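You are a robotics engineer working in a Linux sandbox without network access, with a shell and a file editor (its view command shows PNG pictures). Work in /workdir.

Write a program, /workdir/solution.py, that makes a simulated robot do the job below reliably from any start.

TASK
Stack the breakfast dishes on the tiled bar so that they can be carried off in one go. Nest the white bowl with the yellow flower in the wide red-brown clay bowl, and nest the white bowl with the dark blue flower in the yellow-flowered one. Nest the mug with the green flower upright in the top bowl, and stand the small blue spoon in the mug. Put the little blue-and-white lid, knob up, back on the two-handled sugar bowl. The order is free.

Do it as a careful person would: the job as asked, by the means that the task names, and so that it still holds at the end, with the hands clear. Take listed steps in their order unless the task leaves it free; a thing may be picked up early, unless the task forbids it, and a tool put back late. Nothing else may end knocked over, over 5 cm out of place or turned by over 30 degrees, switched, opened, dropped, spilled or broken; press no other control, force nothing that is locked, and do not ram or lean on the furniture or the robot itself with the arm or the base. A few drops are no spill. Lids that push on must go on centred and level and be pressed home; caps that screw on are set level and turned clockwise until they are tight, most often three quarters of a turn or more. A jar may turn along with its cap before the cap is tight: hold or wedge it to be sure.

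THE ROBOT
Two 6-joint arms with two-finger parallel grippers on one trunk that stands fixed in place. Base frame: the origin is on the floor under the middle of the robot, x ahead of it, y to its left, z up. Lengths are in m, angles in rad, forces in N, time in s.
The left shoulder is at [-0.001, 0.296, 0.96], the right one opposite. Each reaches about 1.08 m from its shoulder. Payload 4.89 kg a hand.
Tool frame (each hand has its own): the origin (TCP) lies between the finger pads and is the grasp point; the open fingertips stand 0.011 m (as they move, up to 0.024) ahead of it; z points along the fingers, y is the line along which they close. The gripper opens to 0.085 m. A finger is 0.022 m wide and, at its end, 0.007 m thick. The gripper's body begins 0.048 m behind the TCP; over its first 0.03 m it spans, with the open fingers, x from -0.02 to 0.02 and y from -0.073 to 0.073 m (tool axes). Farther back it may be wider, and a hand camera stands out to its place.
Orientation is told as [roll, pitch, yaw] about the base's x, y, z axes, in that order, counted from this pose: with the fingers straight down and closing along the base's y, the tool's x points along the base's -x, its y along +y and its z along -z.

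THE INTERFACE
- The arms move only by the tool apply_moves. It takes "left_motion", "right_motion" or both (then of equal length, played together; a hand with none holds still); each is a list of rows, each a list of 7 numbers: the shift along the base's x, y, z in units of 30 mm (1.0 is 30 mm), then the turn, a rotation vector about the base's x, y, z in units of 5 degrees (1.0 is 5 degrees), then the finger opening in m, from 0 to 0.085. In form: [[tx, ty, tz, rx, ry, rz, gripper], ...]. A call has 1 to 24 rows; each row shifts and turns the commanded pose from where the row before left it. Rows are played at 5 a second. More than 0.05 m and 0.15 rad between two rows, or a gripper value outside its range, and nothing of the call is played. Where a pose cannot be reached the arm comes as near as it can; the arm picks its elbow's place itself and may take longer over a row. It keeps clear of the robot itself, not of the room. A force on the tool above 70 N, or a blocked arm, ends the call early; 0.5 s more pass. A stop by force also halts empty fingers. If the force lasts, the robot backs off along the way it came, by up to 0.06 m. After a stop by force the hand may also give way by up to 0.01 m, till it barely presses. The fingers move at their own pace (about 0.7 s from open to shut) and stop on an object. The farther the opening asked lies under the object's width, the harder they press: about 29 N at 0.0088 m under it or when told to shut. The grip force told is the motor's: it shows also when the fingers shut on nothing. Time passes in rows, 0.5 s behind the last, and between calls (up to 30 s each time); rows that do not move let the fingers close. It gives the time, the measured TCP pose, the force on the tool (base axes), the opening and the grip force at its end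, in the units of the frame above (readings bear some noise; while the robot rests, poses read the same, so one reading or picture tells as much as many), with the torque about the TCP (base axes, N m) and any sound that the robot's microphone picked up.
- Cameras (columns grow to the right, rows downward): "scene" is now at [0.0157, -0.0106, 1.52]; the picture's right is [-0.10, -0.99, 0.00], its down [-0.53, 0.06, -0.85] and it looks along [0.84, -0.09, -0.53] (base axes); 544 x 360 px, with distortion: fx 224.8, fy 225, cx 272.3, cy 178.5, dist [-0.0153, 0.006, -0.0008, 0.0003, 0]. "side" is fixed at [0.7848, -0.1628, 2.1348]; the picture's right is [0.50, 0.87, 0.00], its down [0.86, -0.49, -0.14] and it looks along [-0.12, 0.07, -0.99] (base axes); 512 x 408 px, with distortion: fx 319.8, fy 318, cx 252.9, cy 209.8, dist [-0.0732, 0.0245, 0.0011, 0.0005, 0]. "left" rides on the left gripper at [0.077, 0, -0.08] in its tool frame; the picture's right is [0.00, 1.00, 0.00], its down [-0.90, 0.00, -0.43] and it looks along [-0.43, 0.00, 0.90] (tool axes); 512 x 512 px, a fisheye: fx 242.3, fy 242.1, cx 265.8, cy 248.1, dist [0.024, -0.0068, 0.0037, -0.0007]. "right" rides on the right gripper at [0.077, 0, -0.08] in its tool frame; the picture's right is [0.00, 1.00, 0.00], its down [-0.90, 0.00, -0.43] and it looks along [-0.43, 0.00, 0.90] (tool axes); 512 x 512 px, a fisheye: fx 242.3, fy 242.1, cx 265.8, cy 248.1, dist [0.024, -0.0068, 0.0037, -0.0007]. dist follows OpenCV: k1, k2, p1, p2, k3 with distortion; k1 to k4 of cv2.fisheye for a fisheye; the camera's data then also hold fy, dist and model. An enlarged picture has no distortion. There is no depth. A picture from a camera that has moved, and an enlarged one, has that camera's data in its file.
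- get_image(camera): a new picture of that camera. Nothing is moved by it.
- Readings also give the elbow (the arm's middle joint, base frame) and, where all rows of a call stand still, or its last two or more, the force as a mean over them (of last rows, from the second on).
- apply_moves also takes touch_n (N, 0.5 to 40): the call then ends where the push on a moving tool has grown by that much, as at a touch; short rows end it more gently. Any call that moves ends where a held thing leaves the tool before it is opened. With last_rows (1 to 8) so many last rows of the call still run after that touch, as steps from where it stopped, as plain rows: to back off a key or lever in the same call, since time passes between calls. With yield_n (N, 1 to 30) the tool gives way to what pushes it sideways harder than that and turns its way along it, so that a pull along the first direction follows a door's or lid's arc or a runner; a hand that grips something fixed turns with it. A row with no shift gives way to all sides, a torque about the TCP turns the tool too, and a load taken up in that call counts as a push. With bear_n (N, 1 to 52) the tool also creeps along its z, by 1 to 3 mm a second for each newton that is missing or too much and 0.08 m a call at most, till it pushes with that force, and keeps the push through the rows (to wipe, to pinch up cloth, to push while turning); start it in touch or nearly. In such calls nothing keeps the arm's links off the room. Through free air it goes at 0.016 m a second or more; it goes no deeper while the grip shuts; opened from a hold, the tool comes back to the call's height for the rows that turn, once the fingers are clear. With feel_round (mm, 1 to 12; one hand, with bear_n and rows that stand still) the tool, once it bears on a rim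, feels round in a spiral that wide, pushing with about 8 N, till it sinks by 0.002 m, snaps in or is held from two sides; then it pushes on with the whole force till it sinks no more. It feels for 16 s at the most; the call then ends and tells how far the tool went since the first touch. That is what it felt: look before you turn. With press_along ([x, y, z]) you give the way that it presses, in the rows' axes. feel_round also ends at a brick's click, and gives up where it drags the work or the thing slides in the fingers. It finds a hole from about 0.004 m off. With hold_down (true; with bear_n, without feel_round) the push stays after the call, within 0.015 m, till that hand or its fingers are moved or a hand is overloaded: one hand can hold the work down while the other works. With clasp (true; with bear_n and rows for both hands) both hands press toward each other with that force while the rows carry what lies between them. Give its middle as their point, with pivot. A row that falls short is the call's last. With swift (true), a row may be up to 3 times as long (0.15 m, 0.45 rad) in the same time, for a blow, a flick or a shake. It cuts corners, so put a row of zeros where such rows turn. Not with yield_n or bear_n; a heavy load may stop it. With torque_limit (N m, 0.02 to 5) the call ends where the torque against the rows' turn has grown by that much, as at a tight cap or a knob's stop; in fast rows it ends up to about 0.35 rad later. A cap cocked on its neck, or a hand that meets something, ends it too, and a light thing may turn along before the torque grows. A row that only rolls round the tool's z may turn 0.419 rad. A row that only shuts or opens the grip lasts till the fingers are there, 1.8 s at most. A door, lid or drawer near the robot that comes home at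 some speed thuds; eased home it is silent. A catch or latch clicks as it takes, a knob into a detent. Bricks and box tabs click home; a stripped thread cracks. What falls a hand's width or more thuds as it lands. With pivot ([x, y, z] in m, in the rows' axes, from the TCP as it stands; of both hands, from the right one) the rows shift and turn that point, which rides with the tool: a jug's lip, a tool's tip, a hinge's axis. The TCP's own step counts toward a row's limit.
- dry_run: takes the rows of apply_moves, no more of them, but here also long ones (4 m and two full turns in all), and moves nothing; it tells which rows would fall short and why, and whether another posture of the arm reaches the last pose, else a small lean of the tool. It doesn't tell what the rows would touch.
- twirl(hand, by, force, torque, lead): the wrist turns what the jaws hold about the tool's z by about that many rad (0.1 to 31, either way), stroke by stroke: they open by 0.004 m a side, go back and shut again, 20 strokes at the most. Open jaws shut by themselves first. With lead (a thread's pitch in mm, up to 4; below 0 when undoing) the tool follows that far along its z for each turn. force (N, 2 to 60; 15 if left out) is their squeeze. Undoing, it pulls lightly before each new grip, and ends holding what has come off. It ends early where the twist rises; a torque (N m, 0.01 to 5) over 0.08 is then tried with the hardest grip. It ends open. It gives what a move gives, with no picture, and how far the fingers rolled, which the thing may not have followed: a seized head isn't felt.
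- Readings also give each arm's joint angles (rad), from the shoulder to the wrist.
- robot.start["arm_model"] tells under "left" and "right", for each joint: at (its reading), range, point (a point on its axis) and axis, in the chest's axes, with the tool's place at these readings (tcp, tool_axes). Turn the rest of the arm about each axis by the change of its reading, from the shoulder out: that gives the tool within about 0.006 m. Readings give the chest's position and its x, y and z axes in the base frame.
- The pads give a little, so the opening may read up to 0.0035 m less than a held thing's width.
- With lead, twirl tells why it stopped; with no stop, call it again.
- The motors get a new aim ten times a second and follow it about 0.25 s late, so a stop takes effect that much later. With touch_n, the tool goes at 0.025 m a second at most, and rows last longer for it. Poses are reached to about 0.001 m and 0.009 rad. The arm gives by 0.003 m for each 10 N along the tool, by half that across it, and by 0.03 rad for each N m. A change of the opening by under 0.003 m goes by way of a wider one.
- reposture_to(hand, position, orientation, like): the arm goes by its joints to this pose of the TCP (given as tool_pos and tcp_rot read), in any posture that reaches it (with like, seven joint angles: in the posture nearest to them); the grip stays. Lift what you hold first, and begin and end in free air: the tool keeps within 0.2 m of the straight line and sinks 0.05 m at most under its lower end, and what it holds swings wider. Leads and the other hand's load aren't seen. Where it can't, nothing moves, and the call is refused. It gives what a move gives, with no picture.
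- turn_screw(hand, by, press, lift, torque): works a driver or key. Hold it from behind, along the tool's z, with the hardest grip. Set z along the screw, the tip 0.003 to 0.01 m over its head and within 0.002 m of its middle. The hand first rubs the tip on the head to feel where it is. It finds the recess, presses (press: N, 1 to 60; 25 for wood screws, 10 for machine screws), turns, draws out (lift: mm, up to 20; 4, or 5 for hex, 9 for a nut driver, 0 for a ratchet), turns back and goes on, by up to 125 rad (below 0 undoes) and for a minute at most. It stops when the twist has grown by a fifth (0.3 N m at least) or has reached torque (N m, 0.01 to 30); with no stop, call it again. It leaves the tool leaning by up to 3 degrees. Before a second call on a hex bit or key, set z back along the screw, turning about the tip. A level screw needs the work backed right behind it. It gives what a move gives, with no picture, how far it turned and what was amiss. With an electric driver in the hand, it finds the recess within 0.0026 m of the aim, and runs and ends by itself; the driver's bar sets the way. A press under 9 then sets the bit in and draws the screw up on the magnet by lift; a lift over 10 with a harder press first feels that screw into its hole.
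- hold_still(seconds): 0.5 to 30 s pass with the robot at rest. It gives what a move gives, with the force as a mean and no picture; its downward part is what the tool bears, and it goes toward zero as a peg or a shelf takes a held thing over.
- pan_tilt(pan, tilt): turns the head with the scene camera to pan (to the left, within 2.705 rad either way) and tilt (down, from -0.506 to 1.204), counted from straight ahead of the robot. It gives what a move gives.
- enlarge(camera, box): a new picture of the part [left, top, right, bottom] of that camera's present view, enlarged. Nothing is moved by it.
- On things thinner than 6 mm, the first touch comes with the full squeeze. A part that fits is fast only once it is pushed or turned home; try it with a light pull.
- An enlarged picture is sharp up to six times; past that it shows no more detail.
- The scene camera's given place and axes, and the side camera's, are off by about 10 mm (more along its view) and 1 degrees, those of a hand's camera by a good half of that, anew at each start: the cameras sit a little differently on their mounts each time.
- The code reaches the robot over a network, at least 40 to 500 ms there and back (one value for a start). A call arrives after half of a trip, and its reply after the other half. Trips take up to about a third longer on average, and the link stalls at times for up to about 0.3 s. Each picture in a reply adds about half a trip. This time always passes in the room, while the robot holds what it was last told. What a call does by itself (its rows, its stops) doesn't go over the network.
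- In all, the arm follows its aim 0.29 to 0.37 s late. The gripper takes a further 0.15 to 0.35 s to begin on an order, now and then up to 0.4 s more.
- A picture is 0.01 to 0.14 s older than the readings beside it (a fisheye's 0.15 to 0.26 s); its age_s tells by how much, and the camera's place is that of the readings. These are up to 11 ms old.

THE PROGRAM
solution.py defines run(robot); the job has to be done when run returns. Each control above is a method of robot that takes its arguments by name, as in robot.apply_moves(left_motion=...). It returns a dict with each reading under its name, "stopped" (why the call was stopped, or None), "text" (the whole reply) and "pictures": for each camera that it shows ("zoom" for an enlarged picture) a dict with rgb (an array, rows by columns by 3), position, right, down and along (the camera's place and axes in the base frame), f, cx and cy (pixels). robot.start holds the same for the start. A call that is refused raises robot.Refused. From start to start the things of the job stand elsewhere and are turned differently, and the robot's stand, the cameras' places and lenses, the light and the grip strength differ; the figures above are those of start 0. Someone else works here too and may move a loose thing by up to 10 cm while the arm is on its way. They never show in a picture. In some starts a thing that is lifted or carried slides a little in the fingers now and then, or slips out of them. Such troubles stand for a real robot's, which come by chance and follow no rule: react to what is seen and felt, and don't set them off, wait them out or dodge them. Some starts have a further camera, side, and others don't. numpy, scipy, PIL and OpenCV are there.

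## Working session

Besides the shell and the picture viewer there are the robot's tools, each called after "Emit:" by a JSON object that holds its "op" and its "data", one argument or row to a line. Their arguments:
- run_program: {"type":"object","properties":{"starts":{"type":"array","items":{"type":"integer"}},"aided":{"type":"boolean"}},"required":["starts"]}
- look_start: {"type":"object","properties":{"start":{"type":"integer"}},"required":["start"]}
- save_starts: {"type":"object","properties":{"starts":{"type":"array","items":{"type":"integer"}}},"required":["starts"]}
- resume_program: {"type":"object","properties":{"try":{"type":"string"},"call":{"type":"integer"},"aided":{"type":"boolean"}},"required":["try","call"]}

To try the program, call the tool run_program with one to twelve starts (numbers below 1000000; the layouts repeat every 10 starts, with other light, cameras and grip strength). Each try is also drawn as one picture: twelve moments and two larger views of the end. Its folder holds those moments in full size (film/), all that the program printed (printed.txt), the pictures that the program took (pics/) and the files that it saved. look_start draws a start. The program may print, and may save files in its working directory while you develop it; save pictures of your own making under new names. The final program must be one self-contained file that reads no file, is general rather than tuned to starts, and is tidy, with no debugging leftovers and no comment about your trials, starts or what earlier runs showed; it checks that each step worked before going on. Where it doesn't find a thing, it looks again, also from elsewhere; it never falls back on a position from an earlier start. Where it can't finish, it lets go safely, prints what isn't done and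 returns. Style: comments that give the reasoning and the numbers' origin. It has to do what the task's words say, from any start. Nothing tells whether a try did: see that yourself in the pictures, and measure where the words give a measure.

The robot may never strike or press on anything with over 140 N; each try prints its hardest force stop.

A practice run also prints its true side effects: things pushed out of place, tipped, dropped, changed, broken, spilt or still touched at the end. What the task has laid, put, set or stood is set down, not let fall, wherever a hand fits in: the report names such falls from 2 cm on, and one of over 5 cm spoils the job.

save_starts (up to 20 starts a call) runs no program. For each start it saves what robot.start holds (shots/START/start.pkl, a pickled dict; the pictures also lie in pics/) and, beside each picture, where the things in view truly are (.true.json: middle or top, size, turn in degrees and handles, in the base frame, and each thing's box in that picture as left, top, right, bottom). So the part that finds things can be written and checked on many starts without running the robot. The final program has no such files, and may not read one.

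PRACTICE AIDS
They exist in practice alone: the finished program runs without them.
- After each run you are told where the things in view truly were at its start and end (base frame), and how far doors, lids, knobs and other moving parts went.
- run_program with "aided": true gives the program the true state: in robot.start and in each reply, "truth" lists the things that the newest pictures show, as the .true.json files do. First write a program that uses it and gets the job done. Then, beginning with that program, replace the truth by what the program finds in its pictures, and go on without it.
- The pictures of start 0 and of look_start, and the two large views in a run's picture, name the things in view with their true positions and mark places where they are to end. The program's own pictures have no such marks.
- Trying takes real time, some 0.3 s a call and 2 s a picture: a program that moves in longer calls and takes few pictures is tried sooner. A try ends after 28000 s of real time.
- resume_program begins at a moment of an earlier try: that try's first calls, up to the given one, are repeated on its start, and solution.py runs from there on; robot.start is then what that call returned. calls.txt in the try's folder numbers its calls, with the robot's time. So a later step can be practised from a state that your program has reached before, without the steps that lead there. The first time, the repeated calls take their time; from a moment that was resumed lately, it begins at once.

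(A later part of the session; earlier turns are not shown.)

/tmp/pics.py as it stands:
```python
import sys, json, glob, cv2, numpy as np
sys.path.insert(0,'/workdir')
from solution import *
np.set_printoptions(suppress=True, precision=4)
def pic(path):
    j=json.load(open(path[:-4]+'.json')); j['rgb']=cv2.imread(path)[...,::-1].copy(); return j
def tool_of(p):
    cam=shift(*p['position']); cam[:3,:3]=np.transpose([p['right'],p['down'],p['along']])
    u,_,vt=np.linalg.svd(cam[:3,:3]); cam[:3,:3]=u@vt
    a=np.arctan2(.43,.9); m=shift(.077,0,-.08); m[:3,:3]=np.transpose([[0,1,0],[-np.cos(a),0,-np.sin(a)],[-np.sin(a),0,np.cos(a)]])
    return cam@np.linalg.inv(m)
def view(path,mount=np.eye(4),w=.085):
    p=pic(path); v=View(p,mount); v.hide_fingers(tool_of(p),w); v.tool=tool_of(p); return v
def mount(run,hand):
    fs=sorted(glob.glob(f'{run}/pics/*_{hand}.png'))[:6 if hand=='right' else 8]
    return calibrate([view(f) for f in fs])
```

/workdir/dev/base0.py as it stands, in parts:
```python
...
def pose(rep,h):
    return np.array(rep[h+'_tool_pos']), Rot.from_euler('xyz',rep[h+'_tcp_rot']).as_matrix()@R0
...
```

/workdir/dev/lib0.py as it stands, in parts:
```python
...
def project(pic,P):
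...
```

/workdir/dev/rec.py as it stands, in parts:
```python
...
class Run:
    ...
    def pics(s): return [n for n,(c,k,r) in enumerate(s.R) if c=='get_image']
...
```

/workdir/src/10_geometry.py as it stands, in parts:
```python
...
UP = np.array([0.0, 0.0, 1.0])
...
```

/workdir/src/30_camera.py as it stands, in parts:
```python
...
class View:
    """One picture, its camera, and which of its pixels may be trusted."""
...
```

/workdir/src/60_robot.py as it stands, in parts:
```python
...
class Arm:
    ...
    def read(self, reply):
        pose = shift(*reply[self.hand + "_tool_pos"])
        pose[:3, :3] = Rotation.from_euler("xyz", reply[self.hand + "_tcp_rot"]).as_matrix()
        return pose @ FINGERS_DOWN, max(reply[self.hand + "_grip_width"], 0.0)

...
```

Emit:
{"op": "run_program", "data": {
  "starts": [157,158,159,160,161,162]
}}

```text
start 157: the program ran to its end; ended at 293 s after 128 calls; force stops 0; side effects: none; picture: runs/028_start157/film.png
truly, at the start (base frame, m): talavera bowl middle [0.614, -0.355, 0.969], turned -128.0 degrees; talavera bowl middle [0.907, -0.256, 0.969], turned -47.0 degrees; talavera mug middle [0.465, 0.274, 0.986], turned 98.0 degrees; enamel spoon middle [0.47, 0.499, 0.942], turned 42.0 degrees; talavera mug top [0.467, 0.257, 0.944], turned 98.0 degrees; sugar bowl lid middle [0.894, -0.052, 0.974], turned 11.0 degrees; sugar bowl middle [0.949, 0.131, 0.985], turned 173.0 degrees; clay bowl middle [0.514, -0.092, 0.965], turned 80.0 degrees
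truly, at the end (base frame, m): talavera bowl middle [0.513, -0.093, 0.983], turned -98.0 degrees; talavera bowl middle [0.51, -0.096, 0.998], turned -27.0 degrees; talavera mug middle [0.517, -0.08, 1.031], turned 67.0 degrees; enamel spoon middle [0.504, -0.104, 1.046], turned 50.0 degrees; talavera mug top [0.51, -0.097, 0.989], turned 67.0 degrees; sugar bowl lid middle [0.947, 0.132, 1.058], turned 21.0 degrees; sugar bowl middle [0.949, 0.131, 0.985], turned 173.0 degrees
Done: yellow-flowered bowl to clay bowl.
Done: blue-flowered bowl to yellow-flowered bowl.
Done: lid to sugar bowl.
Done: mug to blue-flowered bowl.
Done: spoon to mug.

start 158: the program ran to its end; ended at 300 s after 134 calls; force stops 0; side effects: none; picture: runs/028_start158/film.png
truly, at the start (base frame, m): talavera bowl middle [0.539, -0.295, 0.969], turned -12.0 degrees; talavera bowl middle [0.792, -0.294, 0.969], turned -16.0 degrees; talavera mug middle [0.426, 0.112, 0.986], turned 97.0 degrees; enamel spoon middle [0.553, 0.155, 0.942], turned -121.0 degrees; talavera mug top [0.428, 0.095, 0.944], turned 97.0 degrees; sugar bowl lid middle [0.679, -0.108, 0.974], turned 133.0 degrees; sugar bowl middle [0.962, 0.261, 0.985], turned 179.0 degrees; clay bowl middle [0.445, -0.089, 0.965], turned 91.0 degrees
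truly, at the end (base frame, m): talavera bowl middle [0.446, -0.09, 0.983], turned -3.0 degrees; talavera bowl middle [0.446, -0.091, 0.998], turned 14.0 degrees; talavera mug middle [0.449, -0.075, 1.032], turned 77.0 degrees; enamel spoon middle [0.452, -0.099, 1.046], turned 142.0 degrees; talavera mug top [0.446, -0.09, 0.989], turned 77.0 degrees; sugar bowl lid middle [0.96, 0.259, 1.058], turned -147.0 degrees; sugar bowl middle [0.962, 0.261, 0.985], turned 179.0 degrees
Done: yellow-flowered bowl to clay bowl.
Done: blue-flowered bowl to yellow-flowered bowl.
Done: lid to sugar bowl.
Done: mug to blue-flowered bowl.
Done: spoon to mug.

start 159: the program ran to its end; ended at 307 s after 130 calls; force stops 0; side effects: none; picture: runs/028_start159/film.png
truly, at the start (base frame, m): talavera bowl middle [0.5, -0.34, 0.969], turned 75.0 degrees; talavera bowl middle [0.965, -0.309, 0.969], turned -40.0 degrees; talavera mug middle [0.541, 0.131, 0.986], turned -94.0 degrees; enamel spoon middle [0.415, 0.508, 0.942], turned -55.0 degrees; talavera mug top [0.542, 0.148, 0.944], turned -94.0 degrees; sugar bowl lid middle [0.833, -0.103, 0.974], turned 106.0 degrees; sugar bowl middle [0.816, 0.162, 0.985], turned 40.0 degrees; clay bowl middle [0.464, -0.113, 0.965], turned -88.0 degrees
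truly, at the end (base frame, m): talavera bowl middle [0.463, -0.113, 0.983], turned 105.0 degrees; talavera bowl middle [0.464, -0.113, 0.998], turned -20.0 degrees; talavera mug middle [0.455, -0.127, 1.031], turned -122.0 degrees; enamel spoon middle [0.472, -0.119, 1.045], turned 140.0 degrees; talavera mug top [0.464, -0.113, 0.989], turned -122.0 degrees; sugar bowl lid middle [0.815, 0.162, 1.058], turned 126.0 degrees; sugar bowl middle [0.816, 0.162, 0.985], turned 40.0 degrees
Done: yellow-flowered bowl to clay bowl.
Done: blue-flowered bowl to yellow-flowered bowl.
Done: lid to sugar bowl.
Done: mug to blue-flowered bowl.
Done: spoon to mug.

start 160: the program ran to its end; ended at 313 s after 141 calls; force stops 0; side effects: none; picture: runs/028_start160/film.png
truly, at the start (base frame, m): talavera bowl middle [0.583, -0.306, 0.969], turned 35.0 degrees; talavera bowl middle [0.972, -0.276, 0.969], turned -37.0 degrees; talavera mug middle [0.47, 0.206, 0.986], turned -172.0 degrees; enamel spoon middle [0.664, 0.338, 0.942], turned -129.0 degrees; talavera mug top [0.487, 0.209, 0.944], turned -172.0 degrees; sugar bowl lid middle [0.94, -0.026, 0.974], turned -15.0 degrees; sugar bowl middle [0.922, 0.153, 0.985], turned -34.0 degrees; clay bowl middle [0.598, -0.053, 0.965], turned 18.0 degrees
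truly, at the end (base frame, m): talavera bowl middle [0.598, -0.053, 0.983], turned 56.0 degrees; talavera bowl middle [0.597, -0.055, 0.998], turned -16.0 degrees; talavera mug middle [0.58, -0.052, 1.031], turned 170.0 degrees; enamel spoon middle [0.607, -0.058, 1.045], turned 163.0 degrees; talavera mug top [0.597, -0.055, 0.989], turned 170.0 degrees; sugar bowl lid middle [0.922, 0.154, 1.058], turned -5.0 degrees; sugar bowl middle [0.922, 0.153, 0.985], turned -34.0 degrees
Looking round for the yellow-flowered bowl.
Done: yellow-flowered bowl to clay bowl.
Done: blue-flowered bowl to yellow-flowered bowl.
Done: lid to sugar bowl.
Done: mug to blue-flowered bowl.
Done: spoon to mug.

start 161: the program ran to its end; ended at 287 s after 131 calls; force stops 0; side effects: none; picture: runs/028_start161/film.png
truly, at the start (base frame, m): talavera bowl middle [0.514, -0.31, 0.969], turned 178.0 degrees; talavera bowl middle [0.923, -0.308, 0.969], turned -117.0 degrees; talavera mug middle [0.659, 0.198, 0.986], turned 26.0 degrees; enamel spoon middle [0.552, 0.242, 0.942], turned 83.0 degrees; talavera mug top [0.643, 0.19, 0.944], turned 26.0 degrees; sugar bowl lid middle [0.905, -0.069, 0.974], turned -66.0 degrees; sugar bowl middle [0.994, 0.22, 0.985], turned 90.0 degrees; clay bowl middle [0.543, -0.029, 0.965], turned 17.0 degrees
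truly, at the end (base frame, m): talavera bowl middle [0.544, -0.03, 0.983], turned -161.0 degrees; talavera bowl middle [0.544, -0.031, 0.998], turned -88.0 degrees; talavera mug middle [0.562, -0.029, 1.031], turned 3.0 degrees; enamel spoon middle [0.551, -0.037, 1.046], turned 131.0 degrees; talavera mug top [0.544, -0.031, 0.989], turned 3.0 degrees; sugar bowl lid middle [0.993, 0.22, 1.058], turned -46.0 degrees; sugar bowl middle [0.994, 0.22, 0.985], turned 90.0 degrees
Done: yellow-flowered bowl to clay bowl.
Done: blue-flowered bowl to yellow-flowered bowl.
Done: lid to sugar bowl.
Done: mug to blue-flowered bowl.
Done: spoon to mug.

start 162: the program ran to its end; ended at 313 s after 132 calls; force stops 0; side effects: none; picture: runs/028_start162/film.png
truly, at the start (base frame, m): talavera bowl middle [0.507, -0.23, 0.969], turned -59.0 degrees; talavera bowl middle [0.962, -0.083, 0.969], turned -95.0 degrees; talavera mug middle [0.464, 0.529, 0.986], turned 123.0 degrees; enamel spoon middle [0.507, 0.696, 0.942], turned 114.0 degrees; talavera mug top [0.473, 0.514, 0.944], turned 123.0 degrees; sugar bowl lid middle [0.733, 0.017, 0.974], turned 123.0 degrees; sugar bowl middle [0.973, 0.247, 0.985], turned 85.0 degrees; clay bowl middle [0.464, 0.099, 0.965], turned 0.0 degrees; ceramic elephant middle [0.726, 0.628, 1.041], turned -66.0 degrees
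truly, at the end (base frame, m): talavera bowl middle [0.464, 0.099, 0.983], turned -60.0 degrees; talavera bowl middle [0.464, 0.099, 0.998], turned -65.0 degrees; talavera mug middle [0.467, 0.115, 1.031], turned 78.0 degrees; enamel spoon middle [0.463, 0.088, 1.045], turned 81.0 degrees; talavera mug top [0.464, 0.099, 0.989], turned 78.0 degrees; sugar bowl lid middle [0.972, 0.246, 1.058], turned 143.0 degrees; sugar bowl middle [0.973, 0.247, 0.985], turned 85.0 degrees
Done: yellow-flowered bowl to clay bowl.
Done: blue-flowered bowl to yellow-flowered bowl.
Done: lid to sugar bowl.
Done: mug to blue-flowered bowl.
Done: spoon to mug.
```

```bash
cd /workdir && ls runs/027_start151/film; cat > /tmp/ends.py <<'E'
exec(open('/tmp/pics.py').read())
import os
LAY={0:((.598,-.053),(.922,.153)),1:((.543,-.029),(.994,.22)),2:((.464,.099),(.973,.247)),3:((.664,-.113),(.973,.194)),4:((.506,-.02),(.897,.159)),5:((.588,-.115),(.936,.116)),6:((.563,-.023),(.97,.138)),7:((.514,-.092),(.949,.131)),8:((.445,-.089),(.962,.261)),9:((.464,-.113),(.816,.162))}
def crop(f,p,size):
    v=View(pic(f)); d=np.array(p)-v.pose[:3,3]; d/=np.linalg.norm(d); r=np.cross(d,UP); r/=np.linalg.norm(r); dn=np.cross(d,r)
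    s=np.linspace(-size,size,200); pts=np.array(p)+s[None,:,None]*r+s[:,None,None]*dn
    return cv2.remap(v.rgb,v.project(pts),None,cv2.INTER_CUBIC)[...,::-1].copy()
tiles=[]
for run in sorted(sum([glob.glob(f'/workdir/runs/{r}_*') for r in sys.argv[1:]],[])):
    n=int(run.split('start')[1]); c,s=LAY[n%10]; fs=sorted(glob.glob(run+'/pics/*t.png'))
    near=[f for f in fs if np.linalg.norm(tool_of(json.load(open(f[:-4]+'.json')))[:3,3]-(*s,1.13))<.09]
    a=crop(fs[-1],(*c,1.04),.12); b=crop(near[-1],(*s,1.03),.085); cv2.putText(a,str(n),(2,16),0,.55,(0,255,255),2); tiles.append(np.hstack([a,b]))
while len(tiles)%3: tiles.append(0*tiles[0])
cv2.imwrite('/tmp/m.png',np.vstack([np.hstack(tiles[i:i+3]) for i in range(0,len(tiles),3)]))
E
python /tmp/ends.py 027 028
```

```text
00_0s.png
01_21s.png
02_37s.png
03_59s.png
04_100s.png
05_121s.png
06_135s.png
07_162s.png
08_193s.png
09_229s.png
10_255s.png
11_303s.png
```

View /tmp/m.png

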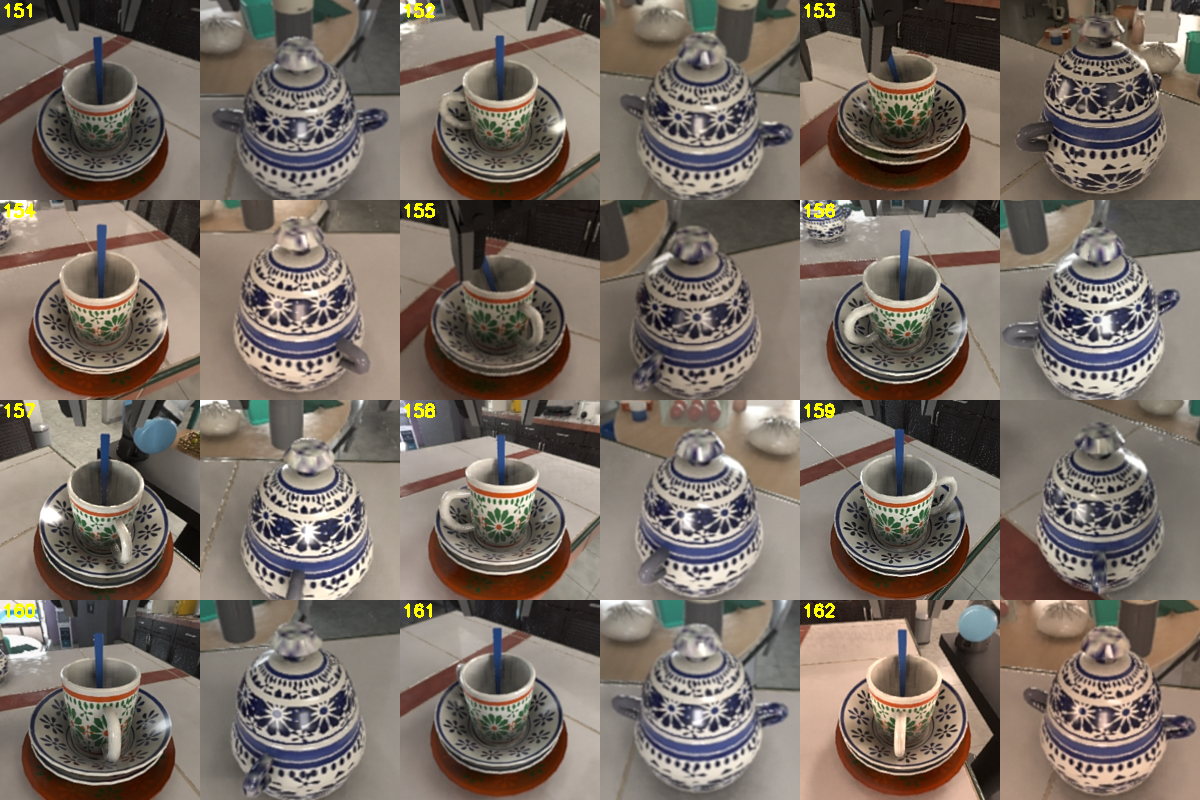

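Emit:
{"op": "run_program", "data": {
  "starts": [163,164,165,166,167,168]
}}

```text
start 163: the program ran to its end; ended at 328 s after 151 calls; force stops 0; side effects: none; picture: runs/029_start163/film.png
truly, at the start (base frame, m): talavera bowl middle [0.625, -0.32, 0.969], turned -5.0 degrees; talavera bowl middle [1.04, -0.299, 0.969], turned 51.0 degrees; talavera mug middle [0.688, 0.18, 0.986], turned -45.0 degrees; enamel spoon middle [0.588, 0.431, 0.942], turned 176.0 degrees; talavera mug top [0.676, 0.192, 0.944], turned -45.0 degrees; sugar bowl lid middle [0.931, -0.096, 0.974], turned -102.0 degrees; sugar bowl middle [0.973, 0.194, 0.985], turned 167.0 degrees; clay bowl middle [0.664, -0.113, 0.965], turned -83.0 degrees
truly, at the end (base frame, m): talavera bowl middle [0.663, -0.114, 0.983], turned -8.0 degrees; talavera bowl middle [0.662, -0.117, 0.998], turned 73.0 degrees; talavera mug middle [0.669, -0.132, 1.031], turned -65.0 degrees; enamel spoon middle [0.669, -0.122, 1.045], turned 150.0 degrees; talavera mug top [0.662, -0.117, 0.989], turned -65.0 degrees; sugar bowl lid middle [0.971, 0.195, 1.058], turned -43.0 degrees; sugar bowl middle [0.973, 0.194, 0.985], turned 167.0 degrees
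Looking round for the yellow-flowered bowl.
Looking round for the spoon.
Done: yellow-flowered bowl to clay bowl.
Done: blue-flowered bowl to yellow-flowered bowl.
Done: lid to sugar bowl.
Done: mug to blue-flowered bowl.
Done: spoon to mug.

start 164: the program ran to its end; ended at 321 s after 136 calls; force stops 0; side effects: none; picture: runs/029_start164/film.png
truly, at the start (base frame, m): talavera bowl middle [0.533, -0.268, 0.969], turned -125.0 degrees; talavera bowl middle [0.839, -0.201, 0.969], turned 94.0 degrees; talavera mug middle [0.563, 0.283, 0.986], turned 35.0 degrees; enamel spoon middle [0.523, 0.51, 0.942], turned -76.0 degrees; talavera mug top [0.549, 0.273, 0.944], turned 35.0 degrees; sugar bowl lid middle [0.804, -0.005, 0.974], turned -98.0 degrees; sugar bowl middle [0.897, 0.159, 0.985], turned -142.0 degrees; clay bowl middle [0.506, -0.02, 0.965], turned -90.0 degrees; ceramic elephant middle [0.722, 0.553, 1.041], turned -66.0 degrees
truly, at the end (base frame, m): talavera bowl middle [0.505, -0.02, 0.983], turned -104.0 degrees; talavera bowl middle [0.505, -0.02, 0.998], turned 111.0 degrees; talavera mug middle [0.522, -0.018, 1.032], turned 5.0 degrees; enamel spoon middle [0.513, -0.024, 1.046], turned 159.0 degrees; talavera mug top [0.506, -0.02, 0.989], turned 5.0 degrees; sugar bowl lid middle [0.898, 0.159, 1.058], turned -88.0 degrees; sugar bowl middle [0.897, 0.159, 0.985], turned -142.0 degrees
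Looking round for the yellow-flowered bowl.
Done: yellow-flowered bowl to clay bowl.
Done: blue-flowered bowl to yellow-flowered bowl.
Done: lid to sugar bowl.
Done: mug to blue-flowered bowl.
Done: spoon to mug.

start 165: the program ran to its end; ended at 351 s after 154 calls; force stops 0; side effects: none; picture: runs/029_start165/film.png
truly, at the start (base frame, m): talavera bowl middle [0.638, -0.335, 0.969], turned 97.0 degrees; talavera bowl middle [0.958, -0.366, 0.969], turned -159.0 degrees; talavera mug middle [0.447, 0.32, 0.986], turned -169.0 degrees; enamel spoon middle [0.632, 0.292, 0.942], turned -136.0 degrees; talavera mug top [0.464, 0.323, 0.944], turned -169.0 degrees; sugar bowl lid middle [0.851, -0.161, 0.974], turned 122.0 degrees; sugar bowl middle [0.936, 0.116, 0.985], turned -51.0 degrees; clay bowl middle [0.588, -0.115, 0.965], turned -105.0 degrees
truly, at the end (base frame, m): talavera bowl middle [0.588, -0.118, 0.983], turned 117.0 degrees; talavera bowl middle [0.586, -0.118, 0.998], turned -141.0 degrees; talavera mug middle [0.571, -0.11, 1.032], turned 150.0 degrees; enamel spoon middle [0.596, -0.122, 1.046], turned 151.0 degrees; talavera mug top [0.585, -0.119, 0.99], turned 150.0 degrees; sugar bowl lid middle [0.936, 0.118, 1.058], turned 152.0 degrees; sugar bowl middle [0.936, 0.116, 0.985], turned -51.0 degrees
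Looking round for the spoon.
Looking round for the spoon.
Done: yellow-flowered bowl to clay bowl.
Done: blue-flowered bowl to yellow-flowered bowl.
Done: lid to sugar bowl.
Done: mug to blue-flowered bowl.
Done: spoon to mug.

start 166: the program ran to its end; ended at 296 s after 137 calls; force stops 0; side effects: none; picture: runs/029_start166/film.png
truly, at the start (base frame, m): talavera bowl middle [0.614, -0.274, 0.969], turned -98.0 degrees; talavera bowl middle [0.819, -0.217, 0.969], turned 13.0 degrees; talavera mug middle [0.473, 0.281, 0.986], turned 152.0 degrees; enamel spoon middle [0.63, 0.297, 0.942], turned -88.0 degrees; talavera mug top [0.488, 0.273, 0.944], turned 152.0 degrees; sugar bowl lid middle [0.827, -0.002, 0.974], turned 171.0 degrees; sugar bowl middle [0.97, 0.138, 0.985], turned 97.0 degrees; clay bowl middle [0.563, -0.023, 0.965], turned -4.0 degrees
truly, at the end (base frame, m): talavera bowl middle [0.563, -0.022, 0.983], turned -78.0 degrees; talavera bowl middle [0.563, -0.022, 0.998], turned 34.0 degrees; talavera mug middle [0.553, -0.008, 1.031], turned 122.0 degrees; enamel spoon middle [0.572, -0.027, 1.046], turned 168.0 degrees; talavera mug top [0.563, -0.022, 0.989], turned 122.0 degrees; sugar bowl lid middle [0.97, 0.137, 1.058], turned -169.0 degrees; sugar bowl middle [0.97, 0.138, 0.985], turned 97.0 degrees
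Done: yellow-flowered bowl to clay bowl.
Done: blue-flowered bowl to yellow-flowered bowl.
Done: lid to sugar bowl.
Done: mug to blue-flowered bowl.
Done: spoon to mug.

start 167: the program ran to its end; ended at 288 s after 132 calls; force stops 0; side effects: none; picture: runs/029_start167/film.png
truly, at the start (base frame, m): talavera bowl middle [0.614, -0.355, 0.969], turned -128.0 degrees; talavera bowl middle [0.907, -0.256, 0.969], turned -47.0 degrees; talavera mug middle [0.465, 0.274, 0.986], turned 98.0 degrees; enamel spoon middle [0.47, 0.499, 0.942], turned 42.0 degrees; talavera mug top [0.467, 0.257, 0.944], turned 98.0 degrees; sugar bowl lid middle [0.894, -0.052, 0.974], turned 11.0 degrees; sugar bowl middle [0.949, 0.131, 0.985], turned 173.0 degrees; clay bowl middle [0.514, -0.092, 0.965], turned 80.0 degrees
truly, at the end (base frame, m): talavera bowl middle [0.514, -0.093, 0.983], turned -98.0 degrees; talavera bowl middle [0.51, -0.093, 0.998], turned -28.0 degrees; talavera mug middle [0.517, -0.077, 1.031], turned 67.0 degrees; enamel spoon middle [0.499, -0.104, 1.049], turned 48.0 degrees; talavera mug top [0.51, -0.093, 0.989], turned 67.0 degrees; sugar bowl lid middle [0.949, 0.131, 1.058], turned 20.0 degrees; sugar bowl middle [0.949, 0.131, 0.985], turned 173.0 degrees
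Done: yellow-flowered bowl to clay bowl.
Done: blue-flowered bowl to yellow-flowered bowl.
Done: lid to sugar bowl.
Done: mug to blue-flowered bowl.
Done: spoon to mug.

start 168: the program ran to its end; ended at 289 s after 133 calls; force stops 0; side effects: none; picture: runs/029_start168/film.png
truly, at the start (base frame, m): talavera bowl middle [0.539, -0.295, 0.969], turned -12.0 degrees; talavera bowl middle [0.792, -0.294, 0.969], turned -16.0 degrees; talavera mug middle [0.426, 0.112, 0.986], turned 96.0 degrees; enamel spoon middle [0.553, 0.155, 0.942], turned -121.0 degrees; talavera mug top [0.428, 0.095, 0.944], turned 96.0 degrees; sugar bowl lid middle [0.679, -0.108, 0.974], turned 133.0 degrees; sugar bowl middle [0.962, 0.261, 0.985], turned 179.0 degrees; clay bowl middle [0.445, -0.089, 0.965], turned 91.0 degrees
truly, at the end (base frame, m): talavera bowl middle [0.446, -0.093, 0.983], turned -4.0 degrees; talavera bowl middle [0.447, -0.093, 0.998], turned 25.0 degrees; talavera mug middle [0.447, -0.076, 1.032], turned 88.0 degrees; enamel spoon middle [0.454, -0.1, 1.046], turned 141.0 degrees; talavera mug top [0.448, -0.092, 0.989], turned 88.0 degrees; sugar bowl lid middle [0.961, 0.26, 1.058], turned -147.0 degrees; sugar bowl middle [0.962, 0.261, 0.985], turned 179.0 degrees
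Done: yellow-flowered bowl to clay bowl.
Done: blue-flowered bowl to yellow-flowered bowl.
Done: lid to sugar bowl.
Done: mug to blue-flowered bowl.
Done: spoon to mug.
```

Emit:
{"op": "run_program", "data": {
  "starts": [169,170,171,172,173,174]
}}

```text
start 169: the program ran to its end; ended at 319 s after 137 calls; force stops 0; side effects: none; picture: runs/030_start169/film.png
truly, at the start (base frame, m): talavera bowl middle [0.5, -0.34, 0.969], turned 75.0 degrees; talavera bowl middle [0.965, -0.309, 0.969], turned -40.0 degrees; talavera mug middle [0.541, 0.131, 0.986], turned -94.0 degrees; enamel spoon middle [0.415, 0.508, 0.942], turned -55.0 degrees; talavera mug top [0.542, 0.148, 0.944], turned -94.0 degrees; sugar bowl lid middle [0.833, -0.103, 0.974], turned 106.0 degrees; sugar bowl middle [0.816, 0.162, 0.985], turned 40.0 degrees; clay bowl middle [0.464, -0.113, 0.965], turned -88.0 degrees
truly, at the end (base frame, m): talavera bowl middle [0.464, -0.112, 0.983], turned 105.0 degrees; talavera bowl middle [0.465, -0.113, 0.998], turned -20.0 degrees; talavera mug middle [0.456, -0.127, 1.031], turned -122.0 degrees; enamel spoon middle [0.473, -0.119, 1.045], turned 140.0 degrees; talavera mug top [0.465, -0.113, 0.989], turned -122.0 degrees; sugar bowl lid middle [0.818, 0.164, 1.058], turned 126.0 degrees; sugar bowl middle [0.816, 0.162, 0.985], turned 40.0 degrees
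Done: yellow-flowered bowl to clay bowl.
Done: blue-flowered bowl to yellow-flowered bowl.
Done: lid to sugar bowl.
Done: mug to blue-flowered bowl.
Done: spoon to mug.

start 170: the program ran to its end; ended at 313 s after 132 calls; force stops 0; side effects: none; picture: runs/030_start170/film.png
truly, at the start (base frame, m): talavera bowl middle [0.583, -0.306, 0.969], turned 35.0 degrees; talavera bowl middle [0.972, -0.276, 0.969], turned -37.0 degrees; talavera mug middle [0.47, 0.206, 0.986], turned -172.0 degrees; enamel spoon middle [0.664, 0.338, 0.942], turned -129.0 degrees; talavera mug top [0.487, 0.209, 0.944], turned -172.0 degrees; sugar bowl lid middle [0.94, -0.026, 0.974], turned -15.0 degrees; sugar bowl middle [0.922, 0.153, 0.985], turned -34.0 degrees; clay bowl middle [0.598, -0.053, 0.965], turned 18.0 degrees
truly, at the end (base frame, m): talavera bowl middle [0.599, -0.052, 0.983], turned 55.0 degrees; talavera bowl middle [0.6, -0.055, 0.998], turned -16.0 degrees; talavera mug middle [0.583, -0.052, 1.031], turned 170.0 degrees; enamel spoon middle [0.609, -0.059, 1.046], turned 150.0 degrees; talavera mug top [0.6, -0.054, 0.989], turned 170.0 degrees; sugar bowl lid middle [0.922, 0.154, 1.058], turned -5.0 degrees; sugar bowl middle [0.922, 0.153, 0.985], turned -34.0 degrees
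Done: yellow-flowered bowl to clay bowl.
Done: blue-flowered bowl to yellow-flowered bowl.
Done: lid to sugar bowl.
Done: mug to blue-flowered bowl.
Done: spoon to mug.

start 171: the program ran to its end; ended at 361 s after 137 calls; force stops 0; side effects: none; picture: runs/030_start171/film.png
truly, at the start (base frame, m): talavera bowl middle [0.514, -0.31, 0.969], turned 178.0 degrees; talavera bowl middle [0.923, -0.308, 0.969], turned -117.0 degrees; talavera mug middle [0.659, 0.198, 0.986], turned 26.0 degrees; enamel spoon middle [0.552, 0.242, 0.942], turned 83.0 degrees; talavera mug top [0.643, 0.19, 0.944], turned 26.0 degrees; sugar bowl lid middle [0.905, -0.069, 0.974], turned -66.0 degrees; sugar bowl middle [0.994, 0.22, 0.985], turned 90.0 degrees; clay bowl middle [0.543, -0.029, 0.965], turned 17.0 degrees
truly, at the end (base frame, m): talavera bowl middle [0.544, -0.03, 0.983], turned -154.0 degrees; talavera bowl middle [0.545, -0.03, 0.998], turned -88.0 degrees; talavera mug middle [0.562, -0.028, 1.031], turned 6.0 degrees; enamel spoon middle [0.55, -0.038, 1.046], turned 130.0 degrees; talavera mug top [0.545, -0.03, 0.989], turned 6.0 degrees; sugar bowl lid middle [0.993, 0.221, 1.058], turned -46.0 degrees; sugar bowl middle [0.994, 0.22, 0.985], turned 90.0 degrees
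Looking round for the yellow-flowered bowl.
Done: yellow-flowered bowl to clay bowl.
Done: blue-flowered bowl to yellow-flowered bowl.
Done: lid to sugar bowl.
Done: mug to blue-flowered bowl.
Done: spoon to mug.

start 172: the program ran to its end; ended at 354 s after 169 calls; force stops 0; side effects: none; picture: runs/030_start172/film.png
truly, at the start (base frame, m): talavera bowl middle [0.507, -0.23, 0.969], turned -59.0 degrees; talavera bowl middle [0.962, -0.083, 0.969], turned -95.0 degrees; talavera mug middle [0.464, 0.529, 0.986], turned 123.0 degrees; enamel spoon middle [0.507, 0.696, 0.942], turned 114.0 degrees; talavera mug top [0.473, 0.514, 0.944], turned 123.0 degrees; sugar bowl lid middle [0.733, 0.017, 0.974], turned 123.0 degrees; sugar bowl middle [0.973, 0.247, 0.985], turned 85.0 degrees; clay bowl middle [0.464, 0.099, 0.965], turned 0.0 degrees
truly, at the end (base frame, m): talavera bowl middle [0.463, 0.1, 0.983], turned -59.0 degrees; talavera bowl middle [0.461, 0.101, 0.998], turned -64.0 degrees; talavera mug middle [0.466, 0.117, 1.031], turned 73.0 degrees; enamel spoon middle [0.458, 0.091, 1.046], turned 81.0 degrees; talavera mug top [0.461, 0.1, 0.989], turned 73.0 degrees; sugar bowl lid middle [0.971, 0.245, 1.058], turned 169.0 degrees; sugar bowl middle [0.973, 0.247, 0.985], turned 85.0 degrees
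Setback: stopped in row 7 (left hand): the held thing left the tool; the commanded pose is now the measured one.
Looking round for the lid.
Setback: stopped in row 12 (left hand): the held thing left the tool; the commanded pose is now the measured one.
Looking round for the lid.
Done: yellow-flowered bowl to clay bowl.
Done: blue-flowered bowl to yellow-flowered bowl.
Done: lid to sugar bowl.
Done: mug to blue-flowered bowl.
Done: spoon to mug.

start 173: the program ran to its end; ended at 352 s after 145 calls; force stops 0; side effects: none; picture: runs/030_start173/film.png
truly, at the start (base frame, m): talavera bowl middle [0.625, -0.32, 0.969], turned -5.0 degrees; talavera bowl middle [1.04, -0.299, 0.969], turned 51.0 degrees; talavera mug middle [0.688, 0.18, 0.986], turned -45.0 degrees; enamel spoon middle [0.588, 0.431, 0.942], turned 176.0 degrees; talavera mug top [0.676, 0.192, 0.944], turned -45.0 degrees; sugar bowl lid middle [0.931, -0.096, 0.974], turned -102.0 degrees; sugar bowl middle [0.973, 0.194, 0.985], turned 167.0 degrees
truly, at the end (base frame, m): talavera bowl middle [0.664, -0.113, 0.983], turned -6.0 degrees; talavera bowl middle [0.664, -0.115, 0.998], turned 72.0 degrees; talavera mug middle [0.668, -0.131, 1.031], turned -74.0 degrees; enamel spoon middle [0.672, -0.119, 1.045], turned 150.0 degrees; talavera mug top [0.664, -0.115, 0.989], turned -74.0 degrees; sugar bowl lid middle [0.973, 0.194, 1.058], turned -43.0 degrees; sugar bowl middle [0.973, 0.194, 0.985], turned 167.0 degrees
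Looking round for the yellow-flowered bowl.
Looking round for the spoon.
Done: yellow-flowered bowl to clay bowl.
Done: blue-flowered bowl to yellow-flowered bowl.
Done: lid to sugar bowl.
Done: mug to blue-flowered bowl.
Done: spoon to mug.

start 174: the program ran to its end; ended at 312 s after 134 calls; force stops 0; side effects: none; picture: runs/030_start174/film.png
truly, at the start (base frame, m): talavera bowl middle [0.533, -0.268, 0.969], turned -125.0 degrees; talavera bowl middle [0.839, -0.201, 0.969], turned 94.0 degrees; talavera mug middle [0.563, 0.283, 0.986], turned 35.0 degrees; enamel spoon middle [0.523, 0.51, 0.942], turned -76.0 degrees; talavera mug top [0.549, 0.273, 0.944], turned 35.0 degrees; sugar bowl lid middle [0.804, -0.005, 0.974], turned -98.0 degrees; sugar bowl middle [0.897, 0.159, 0.985], turned -142.0 degrees; clay bowl middle [0.506, -0.02, 0.965], turned -90.0 degrees
truly, at the end (base frame, m): talavera bowl middle [0.506, -0.022, 0.983], turned -105.0 degrees; talavera bowl middle [0.506, -0.021, 0.998], turned 111.0 degrees; talavera mug middle [0.522, -0.02, 1.032], turned 4.0 degrees; enamel spoon middle [0.514, -0.023, 1.047], turned 174.0 degrees; talavera mug top [0.504, -0.022, 0.99], turned 4.0 degrees; sugar bowl lid middle [0.897, 0.159, 1.058], turned -88.0 degrees; sugar bowl middle [0.897, 0.159, 0.985], turned -142.0 degrees
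Done: yellow-flowered bowl to clay bowl.
Done: blue-flowered bowl to yellow-flowered bowl.
Done: lid to sugar bowl.
Done: mug to blue-flowered bowl.
Done: spoon to mug.
```

```bash
cd /workdir && python /tmp/ends.py 029 030; md5sum solution.py runs/027_start151/solution.py runs/030_start174/solution.py; grep -H "Setback\|did not\|NOT\|could not" runs/02[7-9]*/printed.txt runs/030*/printed.txt | cut -c1-130
```

```text
1128b22ffe306f35ce1cc6ba19ec5a5f  solution.py
1128b22ffe306f35ce1cc6ba19ec5a5f  runs/027_start151/solution.py
1128b22ffe306f35ce1cc6ba19ec5a5f  runs/030_start174/solution.py
runs/027_start152/printed.txt:Setback: stopped in row 10 (left hand): the held thing left the tool; the commanded pose is now the 
runs/027_start153/printed.txt:The lid did not touch down in its seat.
runs/030_start172/printed.txt:Setback: stopped in row 7 (left hand): the held thing left the tool; the commanded pose is now the m
runs/030_start172/printed.txt:Setback: stopped in row 12 (left hand): the held thing left the tool; the commanded pose is now the 
```

View /tmp/m.png

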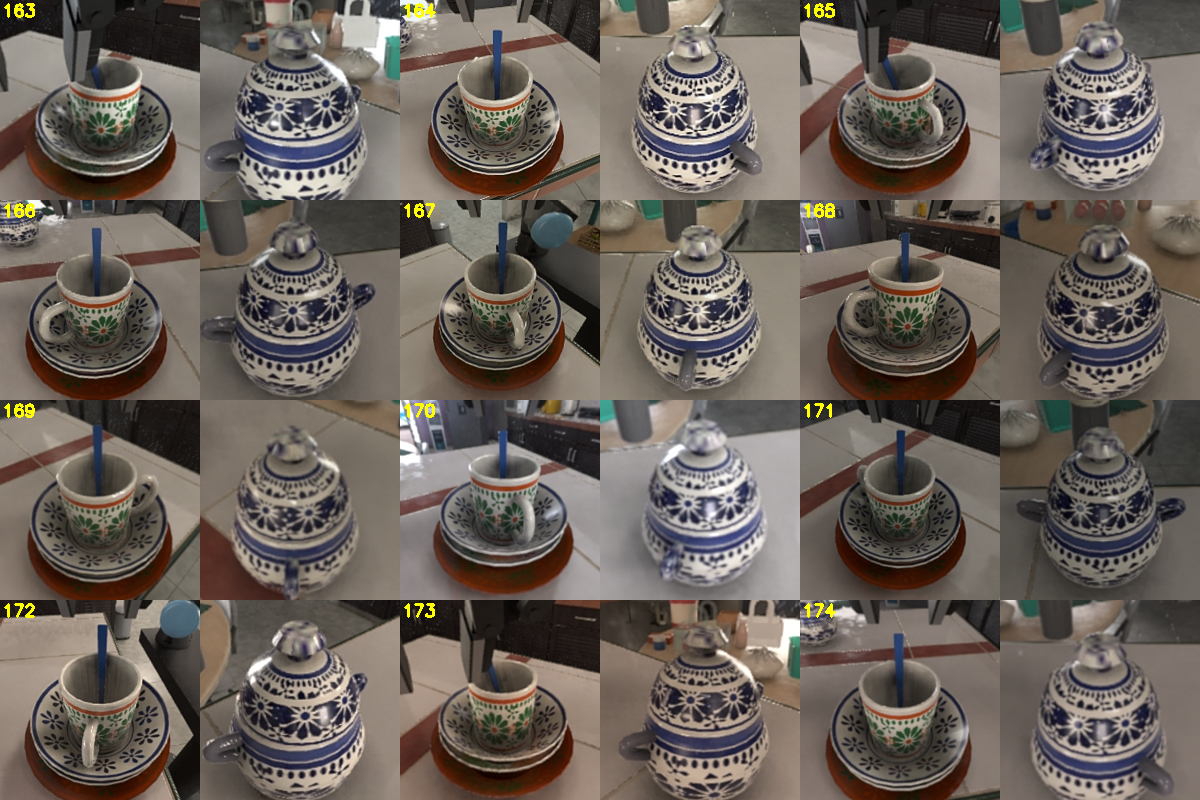

